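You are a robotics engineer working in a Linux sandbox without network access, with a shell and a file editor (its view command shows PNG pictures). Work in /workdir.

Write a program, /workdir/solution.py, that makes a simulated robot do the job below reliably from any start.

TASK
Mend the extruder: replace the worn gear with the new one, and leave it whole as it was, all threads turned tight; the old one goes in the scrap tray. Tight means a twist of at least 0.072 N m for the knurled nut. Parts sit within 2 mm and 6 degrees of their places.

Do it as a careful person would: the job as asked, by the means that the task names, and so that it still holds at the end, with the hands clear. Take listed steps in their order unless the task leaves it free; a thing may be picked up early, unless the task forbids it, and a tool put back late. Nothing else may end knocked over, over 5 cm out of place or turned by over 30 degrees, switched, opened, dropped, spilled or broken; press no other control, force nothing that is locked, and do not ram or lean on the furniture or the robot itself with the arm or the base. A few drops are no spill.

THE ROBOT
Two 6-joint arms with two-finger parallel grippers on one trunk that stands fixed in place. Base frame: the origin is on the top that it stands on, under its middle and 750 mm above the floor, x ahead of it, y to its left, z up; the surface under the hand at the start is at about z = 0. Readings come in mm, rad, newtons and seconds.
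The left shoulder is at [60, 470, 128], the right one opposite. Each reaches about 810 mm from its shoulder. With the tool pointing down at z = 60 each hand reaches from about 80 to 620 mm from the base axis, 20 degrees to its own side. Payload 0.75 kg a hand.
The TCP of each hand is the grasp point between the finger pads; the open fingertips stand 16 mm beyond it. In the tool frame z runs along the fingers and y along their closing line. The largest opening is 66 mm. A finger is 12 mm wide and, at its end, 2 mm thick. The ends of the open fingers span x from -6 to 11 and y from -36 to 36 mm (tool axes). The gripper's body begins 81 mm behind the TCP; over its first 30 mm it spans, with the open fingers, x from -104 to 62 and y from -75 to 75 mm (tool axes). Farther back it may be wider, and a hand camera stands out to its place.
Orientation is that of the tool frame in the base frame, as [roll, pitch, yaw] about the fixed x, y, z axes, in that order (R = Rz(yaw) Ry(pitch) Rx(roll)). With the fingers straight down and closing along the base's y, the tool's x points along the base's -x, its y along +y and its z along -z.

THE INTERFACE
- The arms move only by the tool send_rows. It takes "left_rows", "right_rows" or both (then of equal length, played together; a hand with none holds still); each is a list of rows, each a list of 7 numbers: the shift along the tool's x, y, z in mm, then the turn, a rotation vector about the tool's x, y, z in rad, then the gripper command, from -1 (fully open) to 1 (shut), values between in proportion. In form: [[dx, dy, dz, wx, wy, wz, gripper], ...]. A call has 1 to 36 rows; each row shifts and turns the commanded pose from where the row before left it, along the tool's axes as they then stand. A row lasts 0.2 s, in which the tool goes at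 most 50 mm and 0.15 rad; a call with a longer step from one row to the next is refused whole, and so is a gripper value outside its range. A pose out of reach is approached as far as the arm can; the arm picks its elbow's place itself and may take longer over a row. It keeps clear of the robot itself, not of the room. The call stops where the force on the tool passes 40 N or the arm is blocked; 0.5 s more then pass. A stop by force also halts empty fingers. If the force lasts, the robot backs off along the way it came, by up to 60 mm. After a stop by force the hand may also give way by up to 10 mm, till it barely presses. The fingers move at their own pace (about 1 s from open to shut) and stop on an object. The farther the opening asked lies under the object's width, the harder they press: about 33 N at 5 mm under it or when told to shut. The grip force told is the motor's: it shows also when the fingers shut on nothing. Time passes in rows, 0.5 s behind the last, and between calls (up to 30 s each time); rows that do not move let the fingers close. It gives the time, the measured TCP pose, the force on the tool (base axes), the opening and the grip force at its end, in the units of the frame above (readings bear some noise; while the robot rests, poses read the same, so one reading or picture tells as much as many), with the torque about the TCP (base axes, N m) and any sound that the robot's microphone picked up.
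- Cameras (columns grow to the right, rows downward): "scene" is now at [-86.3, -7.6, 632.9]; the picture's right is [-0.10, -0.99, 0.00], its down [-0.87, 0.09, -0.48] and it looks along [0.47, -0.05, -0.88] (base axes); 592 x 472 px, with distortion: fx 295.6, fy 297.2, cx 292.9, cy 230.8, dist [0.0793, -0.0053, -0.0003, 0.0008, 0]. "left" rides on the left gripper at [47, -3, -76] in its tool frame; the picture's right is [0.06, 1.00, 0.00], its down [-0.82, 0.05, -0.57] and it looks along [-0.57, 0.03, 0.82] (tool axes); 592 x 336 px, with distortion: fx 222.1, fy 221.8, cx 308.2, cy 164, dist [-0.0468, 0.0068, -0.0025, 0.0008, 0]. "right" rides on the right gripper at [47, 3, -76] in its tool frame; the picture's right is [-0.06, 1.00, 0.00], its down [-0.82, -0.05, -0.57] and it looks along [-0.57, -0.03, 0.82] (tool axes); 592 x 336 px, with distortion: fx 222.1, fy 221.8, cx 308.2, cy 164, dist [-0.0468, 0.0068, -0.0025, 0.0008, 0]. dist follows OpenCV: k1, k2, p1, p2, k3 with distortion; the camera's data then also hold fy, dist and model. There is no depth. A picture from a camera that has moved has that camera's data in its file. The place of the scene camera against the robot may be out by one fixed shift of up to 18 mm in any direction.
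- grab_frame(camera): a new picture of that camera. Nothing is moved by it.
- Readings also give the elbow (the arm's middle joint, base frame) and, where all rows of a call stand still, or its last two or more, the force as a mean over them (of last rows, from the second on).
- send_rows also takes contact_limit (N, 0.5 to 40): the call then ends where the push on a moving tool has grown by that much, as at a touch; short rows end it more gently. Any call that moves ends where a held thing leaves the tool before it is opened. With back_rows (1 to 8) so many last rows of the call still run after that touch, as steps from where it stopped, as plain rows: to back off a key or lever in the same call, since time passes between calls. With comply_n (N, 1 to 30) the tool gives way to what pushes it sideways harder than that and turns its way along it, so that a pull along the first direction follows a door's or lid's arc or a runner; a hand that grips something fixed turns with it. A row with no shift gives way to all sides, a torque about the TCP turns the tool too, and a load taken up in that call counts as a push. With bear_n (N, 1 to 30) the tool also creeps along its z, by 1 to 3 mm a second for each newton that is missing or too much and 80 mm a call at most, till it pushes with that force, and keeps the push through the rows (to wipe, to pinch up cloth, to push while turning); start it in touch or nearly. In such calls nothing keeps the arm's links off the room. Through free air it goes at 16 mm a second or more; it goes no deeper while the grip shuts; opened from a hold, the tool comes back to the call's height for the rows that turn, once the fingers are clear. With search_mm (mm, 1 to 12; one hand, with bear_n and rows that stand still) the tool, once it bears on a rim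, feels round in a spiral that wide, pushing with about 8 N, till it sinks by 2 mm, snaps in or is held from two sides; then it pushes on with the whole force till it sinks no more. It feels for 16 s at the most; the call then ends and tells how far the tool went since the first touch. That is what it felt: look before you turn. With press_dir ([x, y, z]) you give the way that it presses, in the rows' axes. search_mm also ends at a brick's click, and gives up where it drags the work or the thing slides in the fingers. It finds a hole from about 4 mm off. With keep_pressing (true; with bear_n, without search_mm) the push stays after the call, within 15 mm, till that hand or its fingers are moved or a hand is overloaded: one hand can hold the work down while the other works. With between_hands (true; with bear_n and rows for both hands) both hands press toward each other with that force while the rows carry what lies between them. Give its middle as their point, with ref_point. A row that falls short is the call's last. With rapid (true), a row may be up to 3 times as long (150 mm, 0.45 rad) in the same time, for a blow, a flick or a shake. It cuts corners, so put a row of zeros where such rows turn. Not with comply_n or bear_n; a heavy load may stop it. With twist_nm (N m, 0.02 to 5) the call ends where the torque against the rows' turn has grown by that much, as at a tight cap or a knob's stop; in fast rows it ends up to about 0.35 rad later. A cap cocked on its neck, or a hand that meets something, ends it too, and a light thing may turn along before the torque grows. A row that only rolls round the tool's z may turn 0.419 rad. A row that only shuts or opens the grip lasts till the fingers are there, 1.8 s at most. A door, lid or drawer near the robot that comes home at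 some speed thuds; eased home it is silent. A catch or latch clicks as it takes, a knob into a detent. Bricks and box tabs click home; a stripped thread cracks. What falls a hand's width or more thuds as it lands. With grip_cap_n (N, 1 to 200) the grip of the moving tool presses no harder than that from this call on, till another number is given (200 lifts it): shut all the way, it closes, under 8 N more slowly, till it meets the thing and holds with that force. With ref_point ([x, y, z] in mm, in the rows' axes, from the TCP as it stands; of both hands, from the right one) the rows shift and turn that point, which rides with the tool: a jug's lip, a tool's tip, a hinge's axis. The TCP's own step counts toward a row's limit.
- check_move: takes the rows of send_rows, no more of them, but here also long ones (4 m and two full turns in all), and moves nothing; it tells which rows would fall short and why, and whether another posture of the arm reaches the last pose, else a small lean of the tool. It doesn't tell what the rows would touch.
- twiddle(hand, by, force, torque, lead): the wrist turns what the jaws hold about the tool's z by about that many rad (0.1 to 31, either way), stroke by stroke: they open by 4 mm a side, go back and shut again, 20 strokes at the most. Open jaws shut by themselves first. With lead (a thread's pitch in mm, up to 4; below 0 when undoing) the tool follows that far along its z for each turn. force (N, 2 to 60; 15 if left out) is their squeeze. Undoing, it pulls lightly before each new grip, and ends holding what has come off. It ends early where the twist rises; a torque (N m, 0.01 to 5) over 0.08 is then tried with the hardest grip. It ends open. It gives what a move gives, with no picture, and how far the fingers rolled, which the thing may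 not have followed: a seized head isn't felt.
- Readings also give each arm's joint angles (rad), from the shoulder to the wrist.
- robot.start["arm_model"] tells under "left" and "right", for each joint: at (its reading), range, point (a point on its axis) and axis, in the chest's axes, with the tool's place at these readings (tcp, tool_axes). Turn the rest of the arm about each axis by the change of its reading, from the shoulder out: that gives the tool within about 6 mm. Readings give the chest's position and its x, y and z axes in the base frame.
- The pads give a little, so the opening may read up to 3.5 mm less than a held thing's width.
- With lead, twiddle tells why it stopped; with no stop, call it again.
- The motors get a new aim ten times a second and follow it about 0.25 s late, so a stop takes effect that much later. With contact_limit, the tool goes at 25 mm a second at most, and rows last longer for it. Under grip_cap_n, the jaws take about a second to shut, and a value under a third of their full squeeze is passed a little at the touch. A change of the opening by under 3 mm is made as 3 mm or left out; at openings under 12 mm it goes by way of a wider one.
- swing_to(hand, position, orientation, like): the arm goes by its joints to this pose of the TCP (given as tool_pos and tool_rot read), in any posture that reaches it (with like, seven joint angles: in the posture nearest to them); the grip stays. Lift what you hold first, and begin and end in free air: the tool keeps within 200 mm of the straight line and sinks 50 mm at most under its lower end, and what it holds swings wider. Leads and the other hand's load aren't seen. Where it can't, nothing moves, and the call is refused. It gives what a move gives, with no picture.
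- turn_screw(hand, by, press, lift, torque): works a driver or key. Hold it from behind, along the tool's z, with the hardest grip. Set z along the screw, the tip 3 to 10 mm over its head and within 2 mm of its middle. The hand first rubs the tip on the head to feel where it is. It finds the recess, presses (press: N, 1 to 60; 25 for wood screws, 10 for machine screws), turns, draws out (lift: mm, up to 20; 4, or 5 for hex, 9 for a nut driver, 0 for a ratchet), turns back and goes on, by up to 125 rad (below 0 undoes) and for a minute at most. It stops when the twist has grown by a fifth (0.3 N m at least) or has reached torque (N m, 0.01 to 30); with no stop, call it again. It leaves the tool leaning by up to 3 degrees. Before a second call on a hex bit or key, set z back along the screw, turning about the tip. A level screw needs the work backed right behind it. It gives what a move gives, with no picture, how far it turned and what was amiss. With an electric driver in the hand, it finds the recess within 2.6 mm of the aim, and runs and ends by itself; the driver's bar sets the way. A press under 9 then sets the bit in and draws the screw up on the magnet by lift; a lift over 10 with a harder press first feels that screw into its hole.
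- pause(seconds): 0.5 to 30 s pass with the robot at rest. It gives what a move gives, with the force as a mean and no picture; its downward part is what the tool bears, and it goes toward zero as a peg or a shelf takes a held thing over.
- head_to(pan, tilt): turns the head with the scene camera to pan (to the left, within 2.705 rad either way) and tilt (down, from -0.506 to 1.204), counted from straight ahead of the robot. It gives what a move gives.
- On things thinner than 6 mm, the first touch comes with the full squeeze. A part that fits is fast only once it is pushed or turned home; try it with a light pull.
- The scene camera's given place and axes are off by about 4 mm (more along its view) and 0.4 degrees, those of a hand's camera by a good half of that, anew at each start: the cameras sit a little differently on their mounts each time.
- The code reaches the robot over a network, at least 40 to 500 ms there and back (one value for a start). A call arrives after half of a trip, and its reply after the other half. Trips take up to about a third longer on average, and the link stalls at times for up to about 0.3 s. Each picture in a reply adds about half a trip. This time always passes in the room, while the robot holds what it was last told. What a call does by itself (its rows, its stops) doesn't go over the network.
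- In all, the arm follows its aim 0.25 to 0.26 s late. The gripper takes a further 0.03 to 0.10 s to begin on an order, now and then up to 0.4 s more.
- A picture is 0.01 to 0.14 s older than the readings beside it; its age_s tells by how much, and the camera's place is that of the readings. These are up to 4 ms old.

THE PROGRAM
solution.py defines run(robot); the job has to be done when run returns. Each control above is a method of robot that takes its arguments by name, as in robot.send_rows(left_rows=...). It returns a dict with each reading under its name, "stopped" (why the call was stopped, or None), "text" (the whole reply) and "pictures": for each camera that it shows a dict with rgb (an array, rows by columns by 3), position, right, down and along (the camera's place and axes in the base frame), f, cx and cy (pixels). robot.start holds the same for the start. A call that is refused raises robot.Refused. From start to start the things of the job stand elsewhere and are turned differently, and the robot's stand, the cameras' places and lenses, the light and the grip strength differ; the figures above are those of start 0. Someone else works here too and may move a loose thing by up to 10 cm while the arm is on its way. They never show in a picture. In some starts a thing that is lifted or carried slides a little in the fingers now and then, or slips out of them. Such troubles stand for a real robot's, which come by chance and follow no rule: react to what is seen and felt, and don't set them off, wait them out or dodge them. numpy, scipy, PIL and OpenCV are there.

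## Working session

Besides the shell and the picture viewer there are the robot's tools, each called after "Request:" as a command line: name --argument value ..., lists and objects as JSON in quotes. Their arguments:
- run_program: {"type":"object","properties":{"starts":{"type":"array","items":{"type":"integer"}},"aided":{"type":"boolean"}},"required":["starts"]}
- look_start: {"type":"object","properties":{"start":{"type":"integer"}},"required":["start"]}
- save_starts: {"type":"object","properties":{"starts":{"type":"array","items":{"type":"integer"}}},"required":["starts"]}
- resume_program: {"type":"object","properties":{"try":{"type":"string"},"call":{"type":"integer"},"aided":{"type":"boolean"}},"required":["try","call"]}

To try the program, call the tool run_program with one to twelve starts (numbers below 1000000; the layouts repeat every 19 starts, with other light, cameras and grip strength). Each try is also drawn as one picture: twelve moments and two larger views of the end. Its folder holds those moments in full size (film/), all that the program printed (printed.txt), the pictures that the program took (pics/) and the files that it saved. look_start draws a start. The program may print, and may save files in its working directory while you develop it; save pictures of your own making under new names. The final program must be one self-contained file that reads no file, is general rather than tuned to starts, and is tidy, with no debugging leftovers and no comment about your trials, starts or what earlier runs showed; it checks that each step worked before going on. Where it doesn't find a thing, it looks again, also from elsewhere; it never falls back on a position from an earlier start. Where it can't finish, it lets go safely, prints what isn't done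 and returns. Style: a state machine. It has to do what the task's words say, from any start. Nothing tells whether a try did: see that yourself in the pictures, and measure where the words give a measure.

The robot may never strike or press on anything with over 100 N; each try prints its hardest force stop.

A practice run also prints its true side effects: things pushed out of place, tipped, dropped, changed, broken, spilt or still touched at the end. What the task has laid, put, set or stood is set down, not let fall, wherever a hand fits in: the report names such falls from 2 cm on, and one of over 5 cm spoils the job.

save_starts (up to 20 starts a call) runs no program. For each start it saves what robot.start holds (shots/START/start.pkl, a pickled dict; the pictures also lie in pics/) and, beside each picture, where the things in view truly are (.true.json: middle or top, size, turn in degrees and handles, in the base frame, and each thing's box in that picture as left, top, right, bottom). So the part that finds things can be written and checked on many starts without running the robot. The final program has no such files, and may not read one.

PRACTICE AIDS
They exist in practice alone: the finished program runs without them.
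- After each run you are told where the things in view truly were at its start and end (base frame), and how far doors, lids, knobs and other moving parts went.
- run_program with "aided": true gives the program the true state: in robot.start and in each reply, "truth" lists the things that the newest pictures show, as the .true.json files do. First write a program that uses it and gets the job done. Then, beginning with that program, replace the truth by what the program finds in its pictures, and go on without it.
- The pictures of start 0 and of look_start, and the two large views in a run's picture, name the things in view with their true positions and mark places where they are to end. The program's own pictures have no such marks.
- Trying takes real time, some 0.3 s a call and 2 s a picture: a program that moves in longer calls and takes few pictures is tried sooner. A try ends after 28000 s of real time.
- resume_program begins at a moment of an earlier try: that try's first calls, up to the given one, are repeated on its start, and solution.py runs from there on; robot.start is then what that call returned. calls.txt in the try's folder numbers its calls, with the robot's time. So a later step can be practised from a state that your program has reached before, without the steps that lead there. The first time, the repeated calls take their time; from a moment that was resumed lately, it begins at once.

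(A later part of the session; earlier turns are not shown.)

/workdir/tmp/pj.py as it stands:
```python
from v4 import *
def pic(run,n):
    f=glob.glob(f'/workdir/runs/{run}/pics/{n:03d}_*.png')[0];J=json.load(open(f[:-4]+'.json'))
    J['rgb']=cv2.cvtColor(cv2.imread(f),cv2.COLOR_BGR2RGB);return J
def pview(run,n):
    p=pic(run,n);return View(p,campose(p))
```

Request:
run_program --starts '[136,137,138,139,140,141,142,143,144,145,146,147]'

```text
start 136: the program ran to its end; ended at 1534 s after 1144 calls; force stops 0; side effects: none; picture: runs/059_start136/film.png
truly, at the start (base frame, mm): extruder middle [251.0, -205.0, 46.0], turned -88.0 degrees; extruder cover middle [251.0, -205.0, 77.0], turned -88.0 degrees; new gear middle [210.0, 122.0, 13.0], turned -82.0 degrees; knurled nut middle [235.0, -190.0, 89.0], turned -88.0 degrees; knurled nut middle [267.0, -220.0, 89.0], turned -88.0 degrees; scrap top [206.0, 264.0, 4.0], turned -73.0 degrees; bench power supply volts dial middle [399.0, 372.0, 75.0], turned to 0.0 degrees (shut 0.0, open 180.0); soldering station power switch middle [457.0, -322.0, 68.0], turned to -7.0 degrees (shut -7.0, open 7.0); bench power supply output button middle [405.0, 298.0, 85.0], slid to -0.0 (shut 0.0, open 3.0); bench power supply power switch middle [403.0, 390.0, 28.0], turned to -7.0 degrees (shut -7.0, open 7.0); cell charger test button middle [330.0, 540.0, 25.0], slid to -0.0 (shut 0.0, open 3.0); tip cleaner middle [440.0, -450.0, 20.0], turned -90.0 degrees; cell charger middle [400.0, 540.0, 17.0], turned -90.0 degrees; test fan middle [319.0, 340.0, 42.0], turned to 0.0 degrees (shut 0.0, open 360.0); soldering iron middle [325.0, -340.0, 39.0], turned -90.0 degrees; iron rest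 middle [300.0, -340.0, 24.0], turned -90.0 degrees
truly, at the end (base frame, mm): extruder middle [252.0, -203.0, 46.0], turned -81.0 degrees; extruder cover middle [251.0, -203.0, 77.0], turned -80.0 degrees; knurled nut middle [234.0, -190.0, 89.0], turned -49.0 degrees; knurled nut middle [270.0, -216.0, 89.0], turned -82.0 degrees; worn gear middle [208.0, 261.0, 13.0], turned -130.0 degrees; scrap top [206.0, 264.0, 4.0], turned -73.0 degrees; soldering iron middle [325.0, -340.0, 39.0], turned -90.0 degrees; battery cell middle [210.0, 390.0, 9.0], turned 0.0 degrees; test fan middle [319.0, 340.0, 42.0], turned to 0.0 degrees (shut 0.0, open 360.0); scrap tray middle [206.0, 264.0, 10.0], turned -73.0 degrees; battery cell middle [220.0, 425.0, 9.0], turned 0.0 degrees; iron rest middle [300.0, -340.0, 24.0], turned -90.0 degrees; soldering iron cord middle [306.0, -278.0, 6.0]; bench power supply output button middle [405.0, 298.0, 85.0], slid to -0.0 (shut 0.0, open 3.0); bench power supply volts dial middle [399.0, 372.0, 75.0], turned to 0.0 degrees (shut 0.0, open 180.0); pasted board middle [225.0, 500.0, 6.0], turned -86.0 degrees
truly, parts that move: bench power supply volts dial turns from 0 (shut) to 180 (open) degrees: 0 at the start, 0 to 0 on the way, 0 at the end; soldering station power switch turns from -7 (shut) to 7 (open) degrees: -7 at the start, -7 to -7 on the way, -7 at the end; bench power supply output button slides from 0 (shut) to 3 (open) mm: -0 at the start, -0 to -0 on the way, -0 at the end; bench power supply power switch turns from -7 (shut) to 7 (open) degrees: -7 at the start, -7 to -7 on the way, -7 at the end; cell charger test button slides from 0 (shut) to 3 (open) mm: -0 at the start, -0 to -0 on the way, -0 at the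 end; test fan turns from 0 (shut) to 360 (open) degrees: 0 at the start, 0 to 0 on the way, 0 at the end; soldering station heat dial turns from 0 (shut) to 120 (open) degrees: 0 at the start, 0 to 0 on the way, 0 at the end; insert press knob slides from 0 (shut) to 75 (open) mm: -0 at the start, -0 to -0 on the way, -0 at the end

start 137: the program ran to its end; ended at 1288 s after 915 calls; force stops 0; side effects: none; picture: runs/059_start137/film.png
truly, at the start (base frame, mm): extruder middle [48.0, -234.0, 46.0], turned -87.0 degrees; extruder cover middle [48.0, -234.0, 77.0], turned -87.0 degrees; new gear middle [201.0, 40.0, 13.0], turned -103.0 degrees; knurled nut middle [32.0, -219.0, 89.0], turned -87.0 degrees; knurled nut middle [65.0, -248.0, 89.0], turned -87.0 degrees; scrap top [233.0, 211.0, 4.0], turned -88.0 degrees; soldering iron middle [325.0, -440.0, 39.0], turned -90.0 degrees; leaflet middle [376.0, -215.0, 169.0], turned -90.0 degrees; cell charger test button middle [330.0, 440.0, 25.0], slid to -0.0 (shut 0.0, open 3.0); cell charger middle [400.0, 440.0, 17.0], turned -90.0 degrees; iron rest middle [300.0, -440.0, 24.0], turned -90.0 degrees; bench power supply volts dial middle [399.0, 272.0, 75.0], turned to 0.0 degrees (shut 0.0, open 180.0); soldering iron cord middle [306.0, -378.0, 6.0]; reflow hot plate start button middle [252.0, 575.0, 28.0], slid to -0.0 (shut 0.0, open 3.0); bench power supply power switch middle [403.0, 290.0, 28.0], turned to -7.0 degrees (shut -7.0, open 7.0); rough bracket middle [220.0, 520.0, 21.0], turned -90.0 degrees
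truly, at the end (base frame, mm): extruder middle [54.0, -229.0, 46.0], turned -88.0 degrees; extruder cover middle [54.0, -229.0, 77.0], turned -176.0 degrees; knurled nut middle [38.0, -215.0, 89.0], turned 24.0 degrees; knurled nut middle [70.0, -244.0, 89.0], turned -98.0 degrees; worn gear middle [225.0, 211.0, 13.0], turned 56.0 degrees; scrap top [233.0, 211.0, 4.0], turned -88.0 degrees; battery cell middle [220.0, 325.0, 9.0], turned 0.0 degrees; battery cell middle [210.0, 290.0, 9.0], turned 0.0 degrees; soldering iron middle [325.0, -440.0, 39.0], turned -90.0 degrees; pasted board middle [225.0, 400.0, 6.0], turned -86.0 degrees; leaflet middle [376.0, -215.0, 169.0], turned -90.0 degrees; soldering iron cord middle [306.0, -378.0, 6.0]; test fan middle [319.0, 240.0, 42.0], turned to 0.0 degrees (shut 0.0, open 360.0); scrap tray middle [233.0, 211.0, 10.0], turned -88.0 degrees; iron rest middle [300.0, -440.0, 24.0], turned -90.0 degrees; cell charger test button middle [330.0, 440.0, 25.0], slid to -0.0 (shut 0.0, open 3.0)
truly, parts that move: cell charger test button slides from 0 (shut) to 3 (open) mm: -0 at the start, -0 to -0 on the way, -0 at the end; bench power supply volts dial turns from 0 (shut) to 180 (open) degrees: 0 at the start, 0 to 0 on the way, 0 at the end; reflow hot plate start button slides from 0 (shut) to 3 (open) mm: -0 at the start, -0 to -0 on the way, -0 at the end; bench power supply power switch turns from -7 (shut) to 7 (open) degrees: -7 at the start, -7 to -7 on the way, -7 at the end; test fan turns from 0 (shut) to 360 (open) degrees: 0 at the start, 0 to 0 on the way, 0 at the end; bench power supply output button slides from 0 (shut) to 3 (open) mm: -0 at the start, -0 to -0 on the way, -0 at the end; insert press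 knob slides from 0 (shut) to 75 (open) mm: -0 at the start, -0 to -0 on the way, -0 at the end
Trouble in take_off_cover: the cover has slipped out

start 138: the program ran to its end; ended at 1677 s after 925 calls; force stops 0; side effects: none; picture: runs/059_start138/film.png
truly, at the start (base frame, mm): extruder middle [210.0, -201.0, 46.0], turned -134.0 degrees; extruder cover middle [210.0, -201.0, 77.0], turned -134.0 degrees; new gear middle [227.0, 23.0, 13.0], turned -97.0 degrees; knurled nut middle [210.0, -179.0, 89.0], turned -134.0 degrees; knurled nut middle [211.0, -223.0, 89.0], turned -134.0 degrees; scrap top [232.0, 138.0, 4.0], turned -90.0 degrees; soldering iron middle [325.0, -440.0, 39.0], turned -90.0 degrees; soldering station power switch middle [458.0, -422.0, 68.0], turned to -7.0 degrees (shut -7.0, open 7.0); leaflet middle [376.0, -215.0, 169.0], turned -90.0 degrees; cell charger test button middle [330.0, 440.0, 25.0], slid to -0.0 (shut 0.0, open 3.0); cell charger middle [400.0, 440.0, 17.0], turned -90.0 degrees; iron rest middle [300.0, -440.0, 24.0], turned -90.0 degrees; bench power supply volts dial middle [399.0, 272.0, 75.0], turned to 0.0 degrees (shut 0.0, open 180.0); soldering iron cord middle [306.0, -378.0, 6.0]; reflow hot plate start button middle [252.0, 575.0, 28.0], slid to -0.0 (shut 0.0, open 3.0); bench power supply power switch middle [403.0, 290.0, 28.0], turned to -7.0 degrees (shut -7.0, open 7.0)
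truly, at the end (base frame, mm): extruder middle [205.0, -204.0, 46.0], turned -131.0 degrees; extruder cover middle [205.0, -204.0, 77.0], turned -131.0 degrees; knurled nut middle [203.0, -182.0, 89.0], turned 164.0 degrees; knurled nut middle [206.0, -226.0, 89.0], turned 119.0 degrees; worn gear middle [217.0, 139.0, 13.0], turned 83.0 degrees; scrap top [232.0, 138.0, 4.0], turned -90.0 degrees; battery cell middle [220.0, 325.0, 9.0], turned 0.0 degrees; battery cell middle [210.0, 290.0, 9.0], turned 0.0 degrees; soldering iron middle [325.0, -440.0, 39.0], turned -90.0 degrees; pasted board middle [225.0, 400.0, 6.0], turned -86.0 degrees; leaflet middle [376.0, -215.0, 169.0], turned -90.0 degrees; soldering iron cord middle [306.0, -378.0, 6.0]; test fan middle [319.0, 240.0, 42.0], turned to 0.0 degrees (shut 0.0, open 360.0); iron rest middle [300.0, -440.0, 24.0], turned -90.0 degrees; bench power supply volts dial middle [399.0, 272.0, 75.0], turned to 0.0 degrees (shut 0.0, open 180.0); rough bracket middle [220.0, 520.0, 21.0], turned -90.0 degrees
truly, parts that move: soldering station power switch turns from -7 (shut) to 7 (open) degrees: -7 at the start, -7 to -7 on the way, -7 at the end; cell charger test button slides from 0 (shut) to 3 (open) mm: -0 at the start, -0 to -0 on the way, -0 at the end; bench power supply volts dial turns from 0 (shut) to 180 (open) degrees: 0 at the start, 0 to 0 on the way, 0 at the end; reflow hot plate start button slides from 0 (shut) to 3 (open) mm: -0 at the start, -0 to -0 on the way, -0 at the end; bench power supply power switch turns from -7 (shut) to 7 (open) degrees: -7 at the start, -7 to -7 on the way, -7 at the end; test fan turns from 0 (shut) to 360 (open) degrees: 0 at the start, 0 to 0 on the way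, 0 at the end; bench power supply output button slides from 0 (shut) to 3 (open) mm: -0 at the start, -0 to -0 on the way, -0 at the end; insert press knob slides from 0 (shut) to 75 (open) mm: -0 at the start, -0 to -0 on the way, -0 at the end

start 139: the program ran to its end; ended at 1991 s after 1080 calls; force stops 0; side effects: none; picture: runs/059_start139/film.png
truly, at the start (base frame, mm): extruder middle [95.0, -159.0, 46.0], turned -140.0 degrees; extruder cover middle [95.0, -159.0, 77.0], turned -140.0 degrees; new gear middle [234.0, 55.0, 13.0], turned -95.0 degrees; knurled nut middle [97.0, -137.0, 89.0], turned -140.0 degrees; knurled nut middle [93.0, -181.0, 89.0], turned -140.0 degrees; scrap top [181.0, 197.0, 4.0], turned -109.0 degrees; leaflet middle [376.0, -215.0, 169.0], turned -90.0 degrees; soldering iron middle [325.0, -440.0, 39.0], turned -90.0 degrees; cell charger test button middle [330.0, 440.0, 25.0], slid to -0.0 (shut 0.0, open 3.0); cell charger middle [400.0, 440.0, 17.0], turned -90.0 degrees; soldering iron cord middle [306.0, -378.0, 6.0]; bench power supply volts dial middle [399.0, 272.0, 75.0], turned to 0.0 degrees (shut 0.0, open 180.0); iron rest middle [300.0, -440.0, 24.0], turned -90.0 degrees; reflow hot plate start button middle [252.0, 575.0, 28.0], slid to -0.0 (shut 0.0, open 3.0); bench power supply power switch middle [403.0, 290.0, 28.0], turned to -7.0 degrees (shut -7.0, open 7.0); rough bracket middle [220.0, 520.0, 21.0], turned -90.0 degrees
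truly, at the end (base frame, mm): extruder middle [93.0, -160.0, 46.0], turned -154.0 degrees; extruder cover middle [93.0, -160.0, 77.0], turned -154.0 degrees; new gear middle [93.0, -160.0, 63.0], turned -152.0 degrees; knurled nut middle [100.0, -140.0, 89.0], turned -174.0 degrees; knurled nut middle [86.0, -181.0, 89.0], turned 83.0 degrees; worn gear middle [179.0, 197.0, 13.0], turned -51.0 degrees; scrap top [181.0, 197.0, 4.0], turned -109.0 degrees; battery cell middle [220.0, 325.0, 9.0], turned 0.0 degrees; battery cell middle [210.0, 290.0, 9.0], turned 0.0 degrees; pasted board middle [225.0, 400.0, 6.0], turned -86.0 degrees; soldering iron middle [325.0, -440.0, 39.0], turned -90.0 degrees; leaflet middle [376.0, -215.0, 169.0], turned -90.0 degrees; soldering iron cord middle [306.0, -378.0, 6.0]; test fan middle [319.0, 240.0, 42.0], turned to 0.0 degrees (shut 0.0, open 360.0); cell charger test button middle [330.0, 440.0, 25.0], slid to -0.0 (shut 0.0, open 3.0); iron rest middle [300.0, -440.0, 24.0], turned -90.0 degrees
truly, parts that move: cell charger test button slides from 0 (shut) to 3 (open) mm: -0 at the start, -0 to -0 on the way, -0 at the end; bench power supply volts dial turns from 0 (shut) to 180 (open) degrees: 0 at the start, 0 to 0 on the way, 0 at the end; reflow hot plate start button slides from 0 (shut) to 3 (open) mm: -0 at the start, -0 to -0 on the way, -0 at the end; bench power supply power switch turns from -7 (shut) to 7 (open) degrees: -7 at the start, -7 to -7 on the way, -7 at the end; test fan turns from 0 (shut) to 360 (open) degrees: 0 at the start, 0 to 0 on the way, 0 at the end; bench power supply output button slides from 0 (shut) to 3 (open) mm: -0 at the start, -0 to -0 on the way, -0 at the end; insert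 press knob slides from 0 (shut) to 75 (open) mm: -0 at the start, -0 to -0 on the way, -0 at the end
Trouble in take_off_cover: the cover has slipped out
Trouble in take_off_gear: the worn gear has slipped out

start 140: the program ran to its end; ended at 1455 s after 927 calls; force stops 0; side effects: none; picture: runs/059_start140/film.png
truly, at the start (base frame, mm): extruder middle [146.0, -182.0, 46.0], turned -36.0 degrees; extruder cover middle [146.0, -182.0, 77.0], turned -36.0 degrees; new gear middle [210.0, 41.0, 13.0], turned -102.0 degrees; knurled nut middle [124.0, -185.0, 89.0], turned -36.0 degrees; knurled nut middle [168.0, -178.0, 89.0], turned -36.0 degrees; scrap top [223.0, 176.0, 4.0], turned -85.0 degrees; leaflet middle [376.0, -215.0, 169.0], turned -90.0 degrees; soldering iron middle [325.0, -440.0, 39.0], turned -90.0 degrees; cell charger test button middle [330.0, 440.0, 25.0], slid to -0.0 (shut 0.0, open 3.0); cell charger middle [400.0, 440.0, 17.0], turned -90.0 degrees; bench power supply volts dial middle [399.0, 272.0, 75.0], turned to 0.0 degrees (shut 0.0, open 180.0); soldering iron cord middle [306.0, -378.0, 6.0]; iron rest middle [300.0, -440.0, 24.0], turned -90.0 degrees; bench power supply power switch middle [403.0, 290.0, 28.0], turned to -7.0 degrees (shut -7.0, open 7.0); reflow hot plate start button middle [252.0, 575.0, 28.0], slid to -0.0 (shut 0.0, open 3.0); rough bracket middle [220.0, 520.0, 21.0], turned -90.0 degrees
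truly, at the end (base frame, mm): extruder middle [145.0, -179.0, 46.0], turned -22.0 degrees; extruder cover middle [145.0, -180.0, 77.0], turned -23.0 degrees; knurled nut middle [125.0, -188.0, 89.0], turned 53.0 degrees; knurled nut middle [165.0, -171.0, 89.0], turned 22.0 degrees; worn gear middle [226.0, 175.0, 13.0], turned -87.0 degrees; scrap top [223.0, 176.0, 4.0], turned -85.0 degrees; battery cell middle [220.0, 325.0, 9.0], turned 0.0 degrees; battery cell middle [210.0, 290.0, 9.0], turned 0.0 degrees; pasted board middle [225.0, 400.0, 6.0], turned -86.0 degrees; soldering iron middle [325.0, -440.0, 39.0], turned -90.0 degrees; test fan middle [319.0, 240.0, 42.0], turned to 0.0 degrees (shut 0.0, open 360.0); leaflet middle [376.0, -215.0, 169.0], turned -90.0 degrees; soldering iron cord middle [306.0, -378.0, 6.0]; iron rest middle [300.0, -440.0, 24.0], turned -90.0 degrees; cell charger test button middle [330.0, 440.0, 25.0], slid to -0.0 (shut 0.0, open 3.0); bench power supply volts dial middle [399.0, 272.0, 75.0], turned to 0.0 degrees (shut 0.0, open 180.0)
truly, parts that move: cell charger test button slides from 0 (shut) to 3 (open) mm: -0 at the start, -0 to -0 on the way, -0 at the end; bench power supply volts dial turns from 0 (shut) to 180 (open) degrees: 0 at the start, 0 to 0 on the way, 0 at the end; bench power supply power switch turns from -7 (shut) to 7 (open) degrees: -7 at the start, -7 to -7 on the way, -7 at the end; reflow hot plate start button slides from 0 (shut) to 3 (open) mm: -0 at the start, -0 to -0 on the way, -0 at the end; test fan turns from 0 (shut) to 360 (open) degrees: 0 at the start, 0 to 0 on the way, 0 at the end; bench power supply output button slides from 0 (shut) to 3 (open) mm: -0 at the start,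 -0 to -0 on the way, -0 at the end; insert press knob slides from 0 (shut) to 75 (open) mm: -0 at the start, -0 to -0 on the way, -0 at the end

start 141: the program ran to its end; ended at 1473 s after 1004 calls; force stops 0; side effects: none; picture: runs/059_start141/film.png
truly, at the start (base frame, mm): extruder middle [197.0, -157.0, 46.0], turned -124.0 degrees; extruder cover middle [197.0, -157.0, 77.0], turned -124.0 degrees; new gear middle [228.0, 132.0, 13.0], turned -85.0 degrees; knurled nut middle [193.0, -135.0, 89.0], turned -124.0 degrees; knurled nut middle [201.0, -178.0, 89.0], turned -124.0 degrees; scrap top [199.0, 257.0, 4.0], turned -59.0 degrees; insert press knob middle [416.0, 130.0, 230.0], slid to -0.0 (shut 0.0, open 75.0); leaflet middle [376.0, -115.0, 169.0], turned -90.0 degrees; spares tray middle [233.0, 77.0, 5.0], turned -85.0 degrees; soldering iron middle [325.0, -340.0, 39.0], turned -90.0 degrees; soldering iron cord middle [306.0, -278.0, 6.0]; bench power supply output button middle [405.0, 298.0, 85.0], slid to -0.0 (shut 0.0, open 3.0); scrap tray middle [199.0, 257.0, 10.0], turned -59.0 degrees; iron rest middle [300.0, -340.0, 24.0], turned -90.0 degrees; test fan middle [319.0, 340.0, 42.0], turned to 0.0 degrees (shut 0.0, open 360.0); bench power supply volts dial middle [399.0, 372.0, 75.0], turned to 0.0 degrees (shut 0.0, open 180.0)
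truly, at the end (base frame, mm): extruder middle [195.0, -162.0, 46.0], turned -125.0 degrees; extruder cover middle [195.0, -162.0, 77.0], turned -125.0 degrees; knurled nut middle [191.0, -141.0, 89.0], turned 172.0 degrees; knurled nut middle [198.0, -184.0, 89.0], turned 174.0 degrees; worn gear middle [199.0, 255.0, 13.0], turned 3.0 degrees; scrap top [199.0, 257.0, 4.0], turned -59.0 degrees; soldering iron middle [325.0, -340.0, 39.0], turned -90.0 degrees; battery cell middle [210.0, 390.0, 9.0], turned 0.0 degrees; test fan middle [319.0, 340.0, 42.0], turned to 0.0 degrees (shut 0.0, open 360.0); scrap tray middle [199.0, 257.0, 10.0], turned -59.0 degrees; battery cell middle [220.0, 425.0, 9.0], turned 0.0 degrees; iron rest middle [300.0, -340.0, 24.0], turned -90.0 degrees; soldering iron cord middle [306.0, -278.0, 6.0]; bench power supply volts dial middle [399.0, 372.0, 75.0], turned to 0.0 degrees (shut 0.0, open 180.0); bench power supply output button middle [405.0, 298.0, 85.0], slid to -0.0 (shut 0.0, open 3.0); pasted board middle [225.0, 500.0, 6.0], turned -86.0 degrees
truly, parts that move: insert press knob slides from 0 (shut) to 75 (open) mm: -0 at the start, -0 to -0 on the way, -0 at the end; bench power supply output button slides from 0 (shut) to 3 (open) mm: -0 at the start, -0 to -0 on the way, -0 at the end; test fan turns from 0 (shut) to 360 (open) degrees: 0 at the start, 0 to 0 on the way, 0 at the end; bench power supply volts dial turns from 0 (shut) to 180 (open) degrees: 0 at the start, 0 to 0 on the way, 0 at the end; bench power supply power switch turns from -7 (shut) to 7 (open) degrees: -7 at the start, -7 to -7 on the way, -7 at the end
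Trouble in fit_cover: the cover is not where it was

start 142: the program ran to its end; ended at 1719 s after 1252 calls; force stops 0; side effects: none; picture: runs/059_start142/film.png
truly, at the start (base frame, mm): extruder middle [83.0, -139.0, 46.0], turned -95.0 degrees; extruder cover middle [83.0, -139.0, 77.0], turned -95.0 degrees; new gear middle [202.0, 48.0, 13.0], turned -92.0 degrees; knurled nut middle [69.0, -123.0, 89.0], turned -95.0 degrees; knurled nut middle [97.0, -156.0, 89.0], turned -95.0 degrees; scrap top [221.0, 174.0, 4.0], turned -69.0 degrees; cell charger test button middle [330.0, 440.0, 25.0], slid to -0.0 (shut 0.0, open 3.0); cell charger middle [400.0, 440.0, 17.0], turned -90.0 degrees; bench power supply volts dial middle [399.0, 272.0, 75.0], turned to 0.0 degrees (shut 0.0, open 180.0); reflow hot plate start button middle [252.0, 575.0, 28.0], slid to -0.0 (shut 0.0, open 3.0); bench power supply power switch middle [403.0, 290.0, 28.0], turned to -7.0 degrees (shut -7.0, open 7.0); rough bracket middle [220.0, 520.0, 21.0], turned -90.0 degrees; pasted board middle [225.0, 400.0, 6.0], turned -86.0 degrees; soldering iron middle [325.0, -440.0, 39.0], turned -90.0 degrees; leaflet middle [376.0, -215.0, 169.0], turned -90.0 degrees; test fan middle [319.0, 240.0, 42.0], turned to 0.0 degrees (shut 0.0, open 360.0)
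truly, at the end (base frame, mm): extruder middle [84.0, -134.0, 46.0], turned -103.0 degrees; extruder cover middle [84.0, -133.0, 77.0], turned -102.0 degrees; new gear middle [84.0, -134.0, 63.0], turned -27.0 degrees; knurled nut middle [73.0, -115.0, 89.0], turned -18.0 degrees; knurled nut middle [96.0, -152.0, 89.0], turned 6.0 degrees; worn gear middle [220.0, 173.0, 13.0], turned 20.0 degrees; scrap top [222.0, 173.0, 4.0], turned -69.0 degrees; battery cell middle [220.0, 325.0, 9.0], turned 0.0 degrees; battery cell middle [210.0, 290.0, 9.0], turned 0.0 degrees; pasted board middle [225.0, 400.0, 6.0], turned -86.0 degrees; soldering iron middle [325.0, -440.0, 39.0], turned -90.0 degrees; leaflet middle [376.0, -215.0, 169.0], turned -90.0 degrees; soldering iron cord middle [306.0, -378.0, 6.0]; test fan middle [319.0, 240.0, 42.0], turned to 0.0 degrees (shut 0.0, open 360.0); iron rest middle [300.0, -440.0, 24.0], turned -90.0 degrees; bench power supply volts dial middle [399.0, 272.0, 75.0], turned to 0.0 degrees (shut 0.0, open 180.0)
truly, parts that move: cell charger test button slides from 0 (shut) to 3 (open) mm: -0 at the start, -0 to -0 on the way, -0 at the end; bench power supply volts dial turns from 0 (shut) to 180 (open) degrees: 0 at the start, 0 to 0 on the way, 0 at the end; reflow hot plate start button slides from 0 (shut) to 3 (open) mm: -0 at the start, -0 to -0 on the way, -0 at the end; bench power supply power switch turns from -7 (shut) to 7 (open) degrees: -7 at the start, -7 to -7 on the way, -7 at the end; test fan turns from 0 (shut) to 360 (open) degrees: 0 at the start, 0 to 0 on the way, 0 at the end; bench power supply output button slides from 0 (shut) to 3 (open) mm: -0 at the start, -0 to -0 on the way, -0 at the end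; insert press knob slides from 0 (shut) to 75 (open) mm: -0 at the start, -0 to -0 on the way, -0 at the end
Trouble in take_off_gear: the worn gear has slipped out
Trouble in fit_cover: the cover has slipped out

start 143: the program ran to its end; ended at 1567 s after 920 calls; force stops 0; side effects: none; picture: runs/059_start143/film.png
truly, at the start (base frame, mm): extruder middle [201.0, -214.0, 46.0], turned -81.0 degrees; extruder cover middle [201.0, -214.0, 77.0], turned -81.0 degrees; new gear middle [211.0, 63.0, 13.0], turned -79.0 degrees; knurled nut middle [183.0, -201.0, 89.0], turned -81.0 degrees; knurled nut middle [219.0, -227.0, 89.0], turned -81.0 degrees; scrap top [210.0, 229.0, 4.0], turned -98.0 degrees; bench power supply volts dial middle [399.0, 322.0, 75.0], turned to 0.0 degrees (shut 0.0, open 180.0); soldering iron middle [325.0, -390.0, 39.0], turned -90.0 degrees; cell charger test button middle [330.0, 490.0, 25.0], slid to -0.0 (shut 0.0, open 3.0); cell charger middle [400.0, 490.0, 17.0], turned -90.0 degrees; bench power supply power switch middle [403.0, 340.0, 28.0], turned to -7.0 degrees (shut -7.0, open 7.0); soldering station power switch middle [458.0, -372.0, 68.0], turned to -7.0 degrees (shut -7.0, open 7.0); iron rest middle [300.0, -390.0, 24.0], turned -90.0 degrees; bench power supply output button middle [405.0, 248.0, 85.0], slid to -0.0 (shut 0.0, open 3.0); tip cleaner middle [440.0, -500.0, 20.0], turned -90.0 degrees; test fan middle [319.0, 290.0, 42.0], turned to 0.0 degrees (shut 0.0, open 360.0)
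truly, at the end (base frame, mm): extruder middle [207.0, -218.0, 46.0], turned -82.0 degrees; extruder cover middle [207.0, -218.0, 77.0], turned -82.0 degrees; knurled nut middle [189.0, -205.0, 89.0], turned -115.0 degrees; knurled nut middle [224.0, -231.0, 89.0], turned -56.0 degrees; worn gear middle [209.0, 230.0, 13.0], turned 173.0 degrees; scrap top [210.0, 229.0, 4.0], turned -98.0 degrees; soldering iron middle [325.0, -390.0, 39.0], turned -90.0 degrees; battery cell middle [210.0, 340.0, 9.0], turned 0.0 degrees; battery cell middle [220.0, 375.0, 9.0], turned 0.0 degrees; test fan middle [319.0, 290.0, 42.0], turned to 0.0 degrees (shut 0.0, open 360.0); iron rest middle [300.0, -390.0, 24.0], turned -90.0 degrees; soldering iron cord middle [306.0, -328.0, 6.0]; scrap tray middle [210.0, 229.0, 10.0], turned -98.0 degrees; pasted board middle [225.0, 450.0, 6.0], turned -86.0 degrees; bench power supply volts dial middle [399.0, 322.0, 75.0], turned to 0.0 degrees (shut 0.0, open 180.0); leaflet middle [376.0, -165.0, 169.0], turned -90.0 degrees
truly, parts that move: bench power supply volts dial turns from 0 (shut) to 180 (open) degrees: 0 at the start, 0 to 0 on the way, 0 at the end; cell charger test button slides from 0 (shut) to 3 (open) mm: -0 at the start, -0 to -0 on the way, -0 at the end; bench power supply power switch turns from -7 (shut) to 7 (open) degrees: -7 at the start, -7 to -7 on the way, -7 at the end; soldering station power switch turns from -7 (shut) to 7 (open) degrees: -7 at the start, -7 to -7 on the way, -7 at the end; bench power supply output button slides from 0 (shut) to 3 (open) mm: -0 at the start, -0 to -0 on the way, -0 at the end; test fan turns from 0 (shut) to 360 (open) degrees: 0 at the start, 0 to 0 on the way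, 0 at the end; reflow hot plate start button slides from 0 (shut) to 3 (open) mm: -0 at the start, -0 to -0 on the way, -0 at the end; insert press knob slides from 0 (shut) to 75 (open) mm: -0 at the start, -0 to -0 on the way, -0 at the end

start 144: the program ran to its end; ended at 1411 s after 944 calls; force stops 0; side effects: none; picture: runs/059_start144/film.png
truly, at the start (base frame, mm): extruder middle [149.0, -182.0, 46.0], turned -64.0 degrees; extruder cover middle [149.0, -182.0, 77.0], turned -64.0 degrees; new gear middle [221.0, 47.0, 13.0], turned -88.0 degrees; knurled nut middle [128.0, -175.0, 89.0], turned -64.0 degrees; knurled nut middle [170.0, -189.0, 89.0], turned -64.0 degrees; scrap top [187.0, 200.0, 4.0], turned -100.0 degrees; cell charger test button middle [330.0, 440.0, 25.0], slid to -0.0 (shut 0.0, open 3.0); cell charger middle [400.0, 440.0, 17.0], turned -90.0 degrees; bench power supply volts dial middle [399.0, 272.0, 75.0], turned to 0.0 degrees (shut 0.0, open 180.0); bench power supply power switch middle [403.0, 290.0, 28.0], turned to -7.0 degrees (shut -7.0, open 7.0); rough bracket middle [220.0, 520.0, 21.0], turned -90.0 degrees; pasted board middle [225.0, 400.0, 6.0], turned -86.0 degrees; test fan middle [319.0, 240.0, 42.0], turned to 0.0 degrees (shut 0.0, open 360.0); bench power supply output button middle [405.0, 198.0, 85.0], slid to -0.0 (shut 0.0, open 3.0); battery cell middle [220.0, 325.0, 9.0], turned 0.0 degrees; leaflet middle [376.0, -215.0, 169.0], turned -90.0 degrees
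truly, at the end (base frame, mm): extruder middle [152.0, -182.0, 46.0], turned -69.0 degrees; extruder cover middle [152.0, -182.0, 77.0], turned -69.0 degrees; knurled nut middle [132.0, -173.0, 89.0], turned 3.0 degrees; knurled nut middle [172.0, -191.0, 89.0], turned -140.0 degrees; worn gear middle [187.0, 199.0, 13.0], turned 129.0 degrees; scrap top [187.0, 200.0, 4.0], turned -100.0 degrees; battery cell middle [220.0, 325.0, 9.0], turned 0.0 degrees; battery cell middle [210.0, 290.0, 9.0], turned 0.0 degrees; pasted board middle [225.0, 400.0, 6.0], turned -86.0 degrees; soldering iron middle [325.0, -440.0, 39.0], turned -90.0 degrees; leaflet middle [376.0, -215.0, 169.0], turned -90.0 degrees; test fan middle [319.0, 240.0, 42.0], turned to 0.0 degrees (shut 0.0, open 360.0); soldering iron cord middle [306.0, -378.0, 6.0]; scrap tray middle [187.0, 200.0, 10.0], turned -100.0 degrees; iron rest middle [300.0, -440.0, 24.0], turned -90.0 degrees; bench power supply volts dial middle [399.0, 272.0, 75.0], turned to 0.0 degrees (shut 0.0, open 180.0)
truly, parts that move: cell charger test button slides from 0 (shut) to 3 (open) mm: -0 at the start, -0 to -0 on the way, -0 at the end; bench power supply volts dial turns from 0 (shut) to 180 (open) degrees: 0 at the start, 0 to 0 on the way, 0 at the end; bench power supply power switch turns from -7 (shut) to 7 (open) degrees: -7 at the start, -7 to -7 on the way, -7 at the end; test fan turns from 0 (shut) to 360 (open) degrees: 0 at the start, 0 to 0 on the way, 0 at the end; bench power supply output button slides from 0 (shut) to 3 (open) mm: -0 at the start, -0 to -0 on the way, -0 at the end; insert press knob slides from 0 (shut) to 75 (open) mm: -0 at the start, -0 to -0 on the way, -0 at the end

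start 145: the program ran to its end; ended at 1462 s after 1064 calls; force stops 0; side effects: none; picture: runs/059_start145/film.png
truly, at the start (base frame, mm): extruder middle [213.0, -246.0, 46.0], turned -101.0 degrees; extruder cover middle [213.0, -246.0, 77.0], turned -101.0 degrees; new gear middle [227.0, 34.0, 13.0], turned -120.0 degrees; knurled nut middle [201.0, -228.0, 89.0], turned -101.0 degrees; knurled nut middle [225.0, -264.0, 89.0], turned -101.0 degrees; scrap top [204.0, 192.0, 4.0], turned -59.0 degrees; leaflet middle [376.0, -215.0, 169.0], turned -90.0 degrees; cell charger test button middle [330.0, 440.0, 25.0], slid to -0.0 (shut 0.0, open 3.0); cell charger middle [400.0, 440.0, 17.0], turned -90.0 degrees; soldering iron middle [325.0, -440.0, 39.0], turned -90.0 degrees; soldering iron cord middle [306.0, -378.0, 6.0]; bench power supply volts dial middle [399.0, 272.0, 75.0], turned to 0.0 degrees (shut 0.0, open 180.0); iron rest middle [300.0, -440.0, 24.0], turned -90.0 degrees; reflow hot plate start button middle [252.0, 575.0, 28.0], slid to -0.0 (shut 0.0, open 3.0); bench power supply power switch middle [403.0, 290.0, 28.0], turned to -7.0 degrees (shut -7.0, open 7.0); rough bracket middle [220.0, 520.0, 21.0], turned -90.0 degrees
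truly, at the end (base frame, mm): extruder middle [212.0, -251.0, 46.0], turned -102.0 degrees; extruder cover middle [212.0, -251.0, 77.0], turned -102.0 degrees; knurled nut middle [200.0, -232.0, 89.0], turned -154.0 degrees; knurled nut middle [224.0, -269.0, 89.0], turned 139.0 degrees; worn gear middle [204.0, 193.0, 13.0], turned -151.0 degrees; scrap top [204.0, 191.0, 4.0], turned -59.0 degrees; battery cell middle [220.0, 325.0, 9.0], turned 0.0 degrees; battery cell middle [210.0, 290.0, 9.0], turned 0.0 degrees; pasted board middle [225.0, 400.0, 6.0], turned -86.0 degrees; soldering iron middle [325.0, -440.0, 39.0], turned -90.0 degrees; leaflet middle [376.0, -215.0, 169.0], turned -90.0 degrees; soldering iron cord middle [306.0, -378.0, 6.0]; test fan middle [319.0, 240.0, 42.0], turned to 0.0 degrees (shut 0.0, open 360.0); iron rest middle [300.0, -440.0, 24.0], turned -90.0 degrees; scrap tray middle [204.0, 191.0, 10.0], turned -59.0 degrees; cell charger test button middle [330.0, 440.0, 25.0], slid to -0.0 (shut 0.0, open 3.0)
truly, parts that move: cell charger test button slides from 0 (shut) to 3 (open) mm: -0 at the start, -0 to -0 on the way, -0 at the end; bench power supply volts dial turns from 0 (shut) to 180 (open) degrees: 0 at the start, 0 to 0 on the way, 0 at the end; reflow hot plate start button slides from 0 (shut) to 3 (open) mm: -0 at the start, -0 to -0 on the way, -0 at the end; bench power supply power switch turns from -7 (shut) to 7 (open) degrees: -7 at the start, -7 to -7 on the way, -7 at the end; test fan turns from 0 (shut) to 360 (open) degrees: 0 at the start, 0 to 0 on the way, 0 at the end; bench power supply output button slides from 0 (shut) to 3 (open) mm: -0 at the start, -0 to -0 on the way, -0 at the end; insert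 press knob slides from 0 (shut) to 75 (open) mm: -0 at the start, -0 to -0 on the way, -0 at the end
Trouble in fit_cover: the cover has slipped out
Trouble in fit_nut: the knurled nut is not where it was
Trouble in fit_nut: the knurled nut is not upright in the fingers

start 146: the program ran to its end; ended at 1363 s after 914 calls; force stops 0; side effects: none; picture: runs/059_start146/film.png
truly, at the start (base frame, mm): extruder middle [73.0, -197.0, 46.0], turned -86.0 degrees; extruder cover middle [73.0, -197.0, 77.0], turned -86.0 degrees; new gear middle [209.0, 26.0, 13.0], turned -98.0 degrees; knurled nut middle [56.0, -183.0, 89.0], turned -86.0 degrees; knurled nut middle [89.0, -212.0, 89.0], turned -86.0 degrees; scrap top [236.0, 191.0, 4.0], turned -101.0 degrees; leaflet middle [376.0, -215.0, 169.0], turned -90.0 degrees; soldering iron middle [325.0, -440.0, 39.0], turned -90.0 degrees; cell charger test button middle [330.0, 440.0, 25.0], slid to -0.0 (shut 0.0, open 3.0); cell charger middle [400.0, 440.0, 17.0], turned -90.0 degrees; iron rest middle [300.0, -440.0, 24.0], turned -90.0 degrees; soldering iron cord middle [306.0, -378.0, 6.0]; bench power supply volts dial middle [399.0, 272.0, 75.0], turned to 0.0 degrees (shut 0.0, open 180.0); bench power supply power switch middle [403.0, 290.0, 28.0], turned to -7.0 degrees (shut -7.0, open 7.0); rough bracket middle [220.0, 520.0, 21.0], turned -90.0 degrees; pasted board middle [225.0, 400.0, 6.0], turned -86.0 degrees
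truly, at the end (base frame, mm): extruder middle [79.0, -200.0, 46.0], turned -90.0 degrees; extruder cover middle [79.0, -200.0, 77.0], turned -90.0 degrees; knurled nut middle [63.0, -184.0, 89.0], turned 16.0 degrees; knurled nut middle [94.0, -215.0, 89.0], turned 22.0 degrees; worn gear middle [222.0, 188.0, 13.0], turned 140.0 degrees; scrap top [236.0, 191.0, 4.0], turned -101.0 degrees; battery cell middle [220.0, 325.0, 9.0], turned 0.0 degrees; battery cell middle [210.0, 290.0, 9.0], turned 0.0 degrees; pasted board middle [225.0, 400.0, 6.0], turned -86.0 degrees; soldering iron middle [325.0, -440.0, 39.0], turned -90.0 degrees; leaflet middle [376.0, -215.0, 169.0], turned -90.0 degrees; soldering iron cord middle [306.0, -378.0, 6.0]; test fan middle [319.0, 240.0, 42.0], turned to 0.0 degrees (shut 0.0, open 360.0); iron rest middle [300.0, -440.0, 24.0], turned -90.0 degrees; scrap tray middle [236.0, 191.0, 10.0], turned -101.0 degrees; rough bracket middle [220.0, 520.0, 21.0], turned -90.0 degrees
truly, parts that move: cell charger test button slides from 0 (shut) to 3 (open) mm: -0 at the start, -0 to -0 on the way, -0 at the end; bench power supply volts dial turns from 0 (shut) to 180 (open) degrees: 0 at the start, 0 to 0 on the way, 0 at the end; bench power supply power switch turns from -7 (shut) to 7 (open) degrees: -7 at the start, -7 to -7 on the way, -7 at the end; test fan turns from 0 (shut) to 360 (open) degrees: 0 at the start, 0 to 0 on the way, 0 at the end; bench power supply output button slides from 0 (shut) to 3 (open) mm: -0 at the start, -0 to -0 on the way, -0 at the end; insert press knob slides from 0 (shut) to 75 (open) mm: -0 at the start, -0 to -0 on the way, -0 at the end; fume extractor power switch turns from -7 (shut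) to 7 (open) degrees: -7 at the start, -7 to -7 on the way, -7 at the end

start 147: the program ran to its end; ended at 1262 s after 922 calls; force stops 0; side effects: none; picture: runs/059_start147/film.png
truly, at the start (base frame, mm): extruder middle [160.0, -192.0, 46.0], turned -142.0 degrees; extruder cover middle [160.0, -192.0, 77.0], turned -142.0 degrees; new gear middle [198.0, 60.0, 13.0], turned -90.0 degrees; knurled nut middle [162.0, -170.0, 89.0], turned -142.0 degrees; knurled nut middle [157.0, -214.0, 89.0], turned -142.0 degrees; scrap top [202.0, 206.0, 4.0], turned -103.0 degrees; soldering iron middle [325.0, -440.0, 39.0], turned -90.0 degrees; leaflet middle [376.0, -215.0, 169.0], turned -90.0 degrees; cell charger test button middle [330.0, 440.0, 25.0], slid to -0.0 (shut 0.0, open 3.0); cell charger middle [400.0, 440.0, 17.0], turned -90.0 degrees; iron rest middle [300.0, -440.0, 24.0], turned -90.0 degrees; soldering iron cord middle [306.0, -378.0, 6.0]; bench power supply volts dial middle [399.0, 272.0, 75.0], turned to 0.0 degrees (shut 0.0, open 180.0); reflow hot plate start button middle [252.0, 575.0, 28.0], slid to -0.0 (shut 0.0, open 3.0); bench power supply power switch middle [403.0, 290.0, 28.0], turned to -7.0 degrees (shut -7.0, open 7.0); rough bracket middle [220.0, 520.0, 21.0], turned -90.0 degrees
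truly, at the end (base frame, mm): extruder middle [158.0, -195.0, 46.0], turned -144.0 degrees; extruder cover middle [158.0, -195.0, 77.0], turned -144.0 degrees; knurled nut middle [161.0, -173.0, 89.0], turned 176.0 degrees; knurled nut middle [154.0, -216.0, 89.0], turned 74.0 degrees; worn gear middle [202.0, 203.0, 13.0], turned -156.0 degrees; scrap top [202.0, 206.0, 4.0], turned -103.0 degrees; battery cell middle [220.0, 325.0, 9.0], turned 0.0 degrees; battery cell middle [210.0, 290.0, 9.0], turned 0.0 degrees; pasted board middle [225.0, 400.0, 6.0], turned -86.0 degrees; soldering iron middle [325.0, -440.0, 39.0], turned -90.0 degrees; leaflet middle [376.0, -215.0, 169.0], turned -90.0 degrees; test fan middle [319.0, 240.0, 42.0], turned to 0.0 degrees (shut 0.0, open 360.0); soldering iron cord middle [306.0, -378.0, 6.0]; scrap tray middle [202.0, 206.0, 10.0], turned -103.0 degrees; iron rest middle [300.0, -440.0, 24.0], turned -90.0 degrees; bench power supply volts dial middle [399.0, 272.0, 75.0], turned to 0.0 degrees (shut 0.0, open 180.0)
truly, parts that move: cell charger test button slides from 0 (shut) to 3 (open) mm: -0 at the start, -0 to -0 on the way, -0 at the end; bench power supply volts dial turns from 0 (shut) to 180 (open) degrees: 0 at the start, 0 to 0 on the way, 0 at the end; reflow hot plate start button slides from 0 (shut) to 3 (open) mm: -0 at the start, -0 to -0 on the way, -0 at the end; bench power supply power switch turns from -7 (shut) to 7 (open) degrees: -7 at the start, -7 to -7 on the way, -7 at the end; test fan turns from 0 (shut) to 360 (open) degrees: 0 at the start, 0 to 0 on the way, 0 at the end; bench power supply output button slides from 0 (shut) to 3 (open) mm: -0 at the start, -0 to -0 on the way,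 -0 at the end; insert press knob slides from 0 (shut) to 75 (open) mm: -0 at the start, -0 to -0 on the way, -0 at the end
Trouble in scrap_gear: the worn gear is not where it was
```

```bash
cd /workdir; cmp solution.py dev/job.py && echo same; sed -n 1,138p src/b_shapes.py | grep -n "cover\|STUDS" 
```

```text
same
62:STUDS = (np.array([15.5, 15.5]), np.array([-15.5, -15.5]))
95:def cover_shape(x=0.0, y=0.0, z=0.0):
97:    return [plate] + [spot_on('hole', z + 8.8, x + u, y + v, 2.7, 0.3) for u, v in ((0, 0), *STUDS)]
110:    for x, y in STUDS:
```

```bash
cd /workdir/tmp; python3 proof.py 059; cat proof.py; ls ../runs/059_start137 ../runs/059_start137/film
```

```text
# per try: the new gear on its shaft before pressing, the last look at the nuts, the last look into the tray
from pj import *
import re
ims=[]
for d in sorted(glob.glob(f'/workdir/runs/{sys.argv[1]}_*'),key=lambda d:int(d.split('start')[1])):
    run=d.split('/')[-1];N=sorted((int(re.match(r'\d+',os.path.basename(f))[0]),f) for f in glob.glob(d+'/pics/*.png'))
    R=[n for n,f in N if f.endswith('right.png')];L=[n for n,f in N if f.endswith('left.png')]
    last=pic(run,R[-1]);P=np.array(last['position'])+np.array(last['along'])*130
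    def crop(n,c,size=170):
        p=pic(run,n);return tag(zoom(p,*(np.array(c)-size/2),size,size,140.5/size,0.85)[:140,:140].copy(),'')
    best=None
    for n in R:
        if n<0.5*R[-1] or n>0.85*R[-1]:continue
        p=pic(run,n)
        if not 175<p['position'][2]<215:continue
        v=View(p,campose(p));m=cv2.erode(np.uint8(v.like['brass']>.5),np.ones((3,3)));red=cv2.blur(v.like['red'],(61,61))
        k,lab,st,cen=cv2.connectedComponentsWithStats(m)
        for i in range(1,k):
            if 250<st[i,4]<1400 and red[int(cen[i][1]),int(cen[i][0])]>.2 and 100<cen[i][0]<500 and cen[i][1]<150:best=(n,cen[i])
    a=crop(*best,130) if best else np.zeros((140,140,3),np.uint8)
    ims+=[tag(a,run[9:]),crop(R[-1],(305,95),190),crop(L[-1],(305,110),200)]
sheet(ims,9)
../runs/059_start137:
calls.txt
film
film.png
pics
printed.txt
solution.py

../runs/059_start137/film:
00_0s.png
01_47s.png
02_88s.png
03_140s.png
04_217s.png
05_336s.png
06_483s.png
07_576s.png
08_708s.png
09_872s.png
10_1072s.png
11_1288s.png
```

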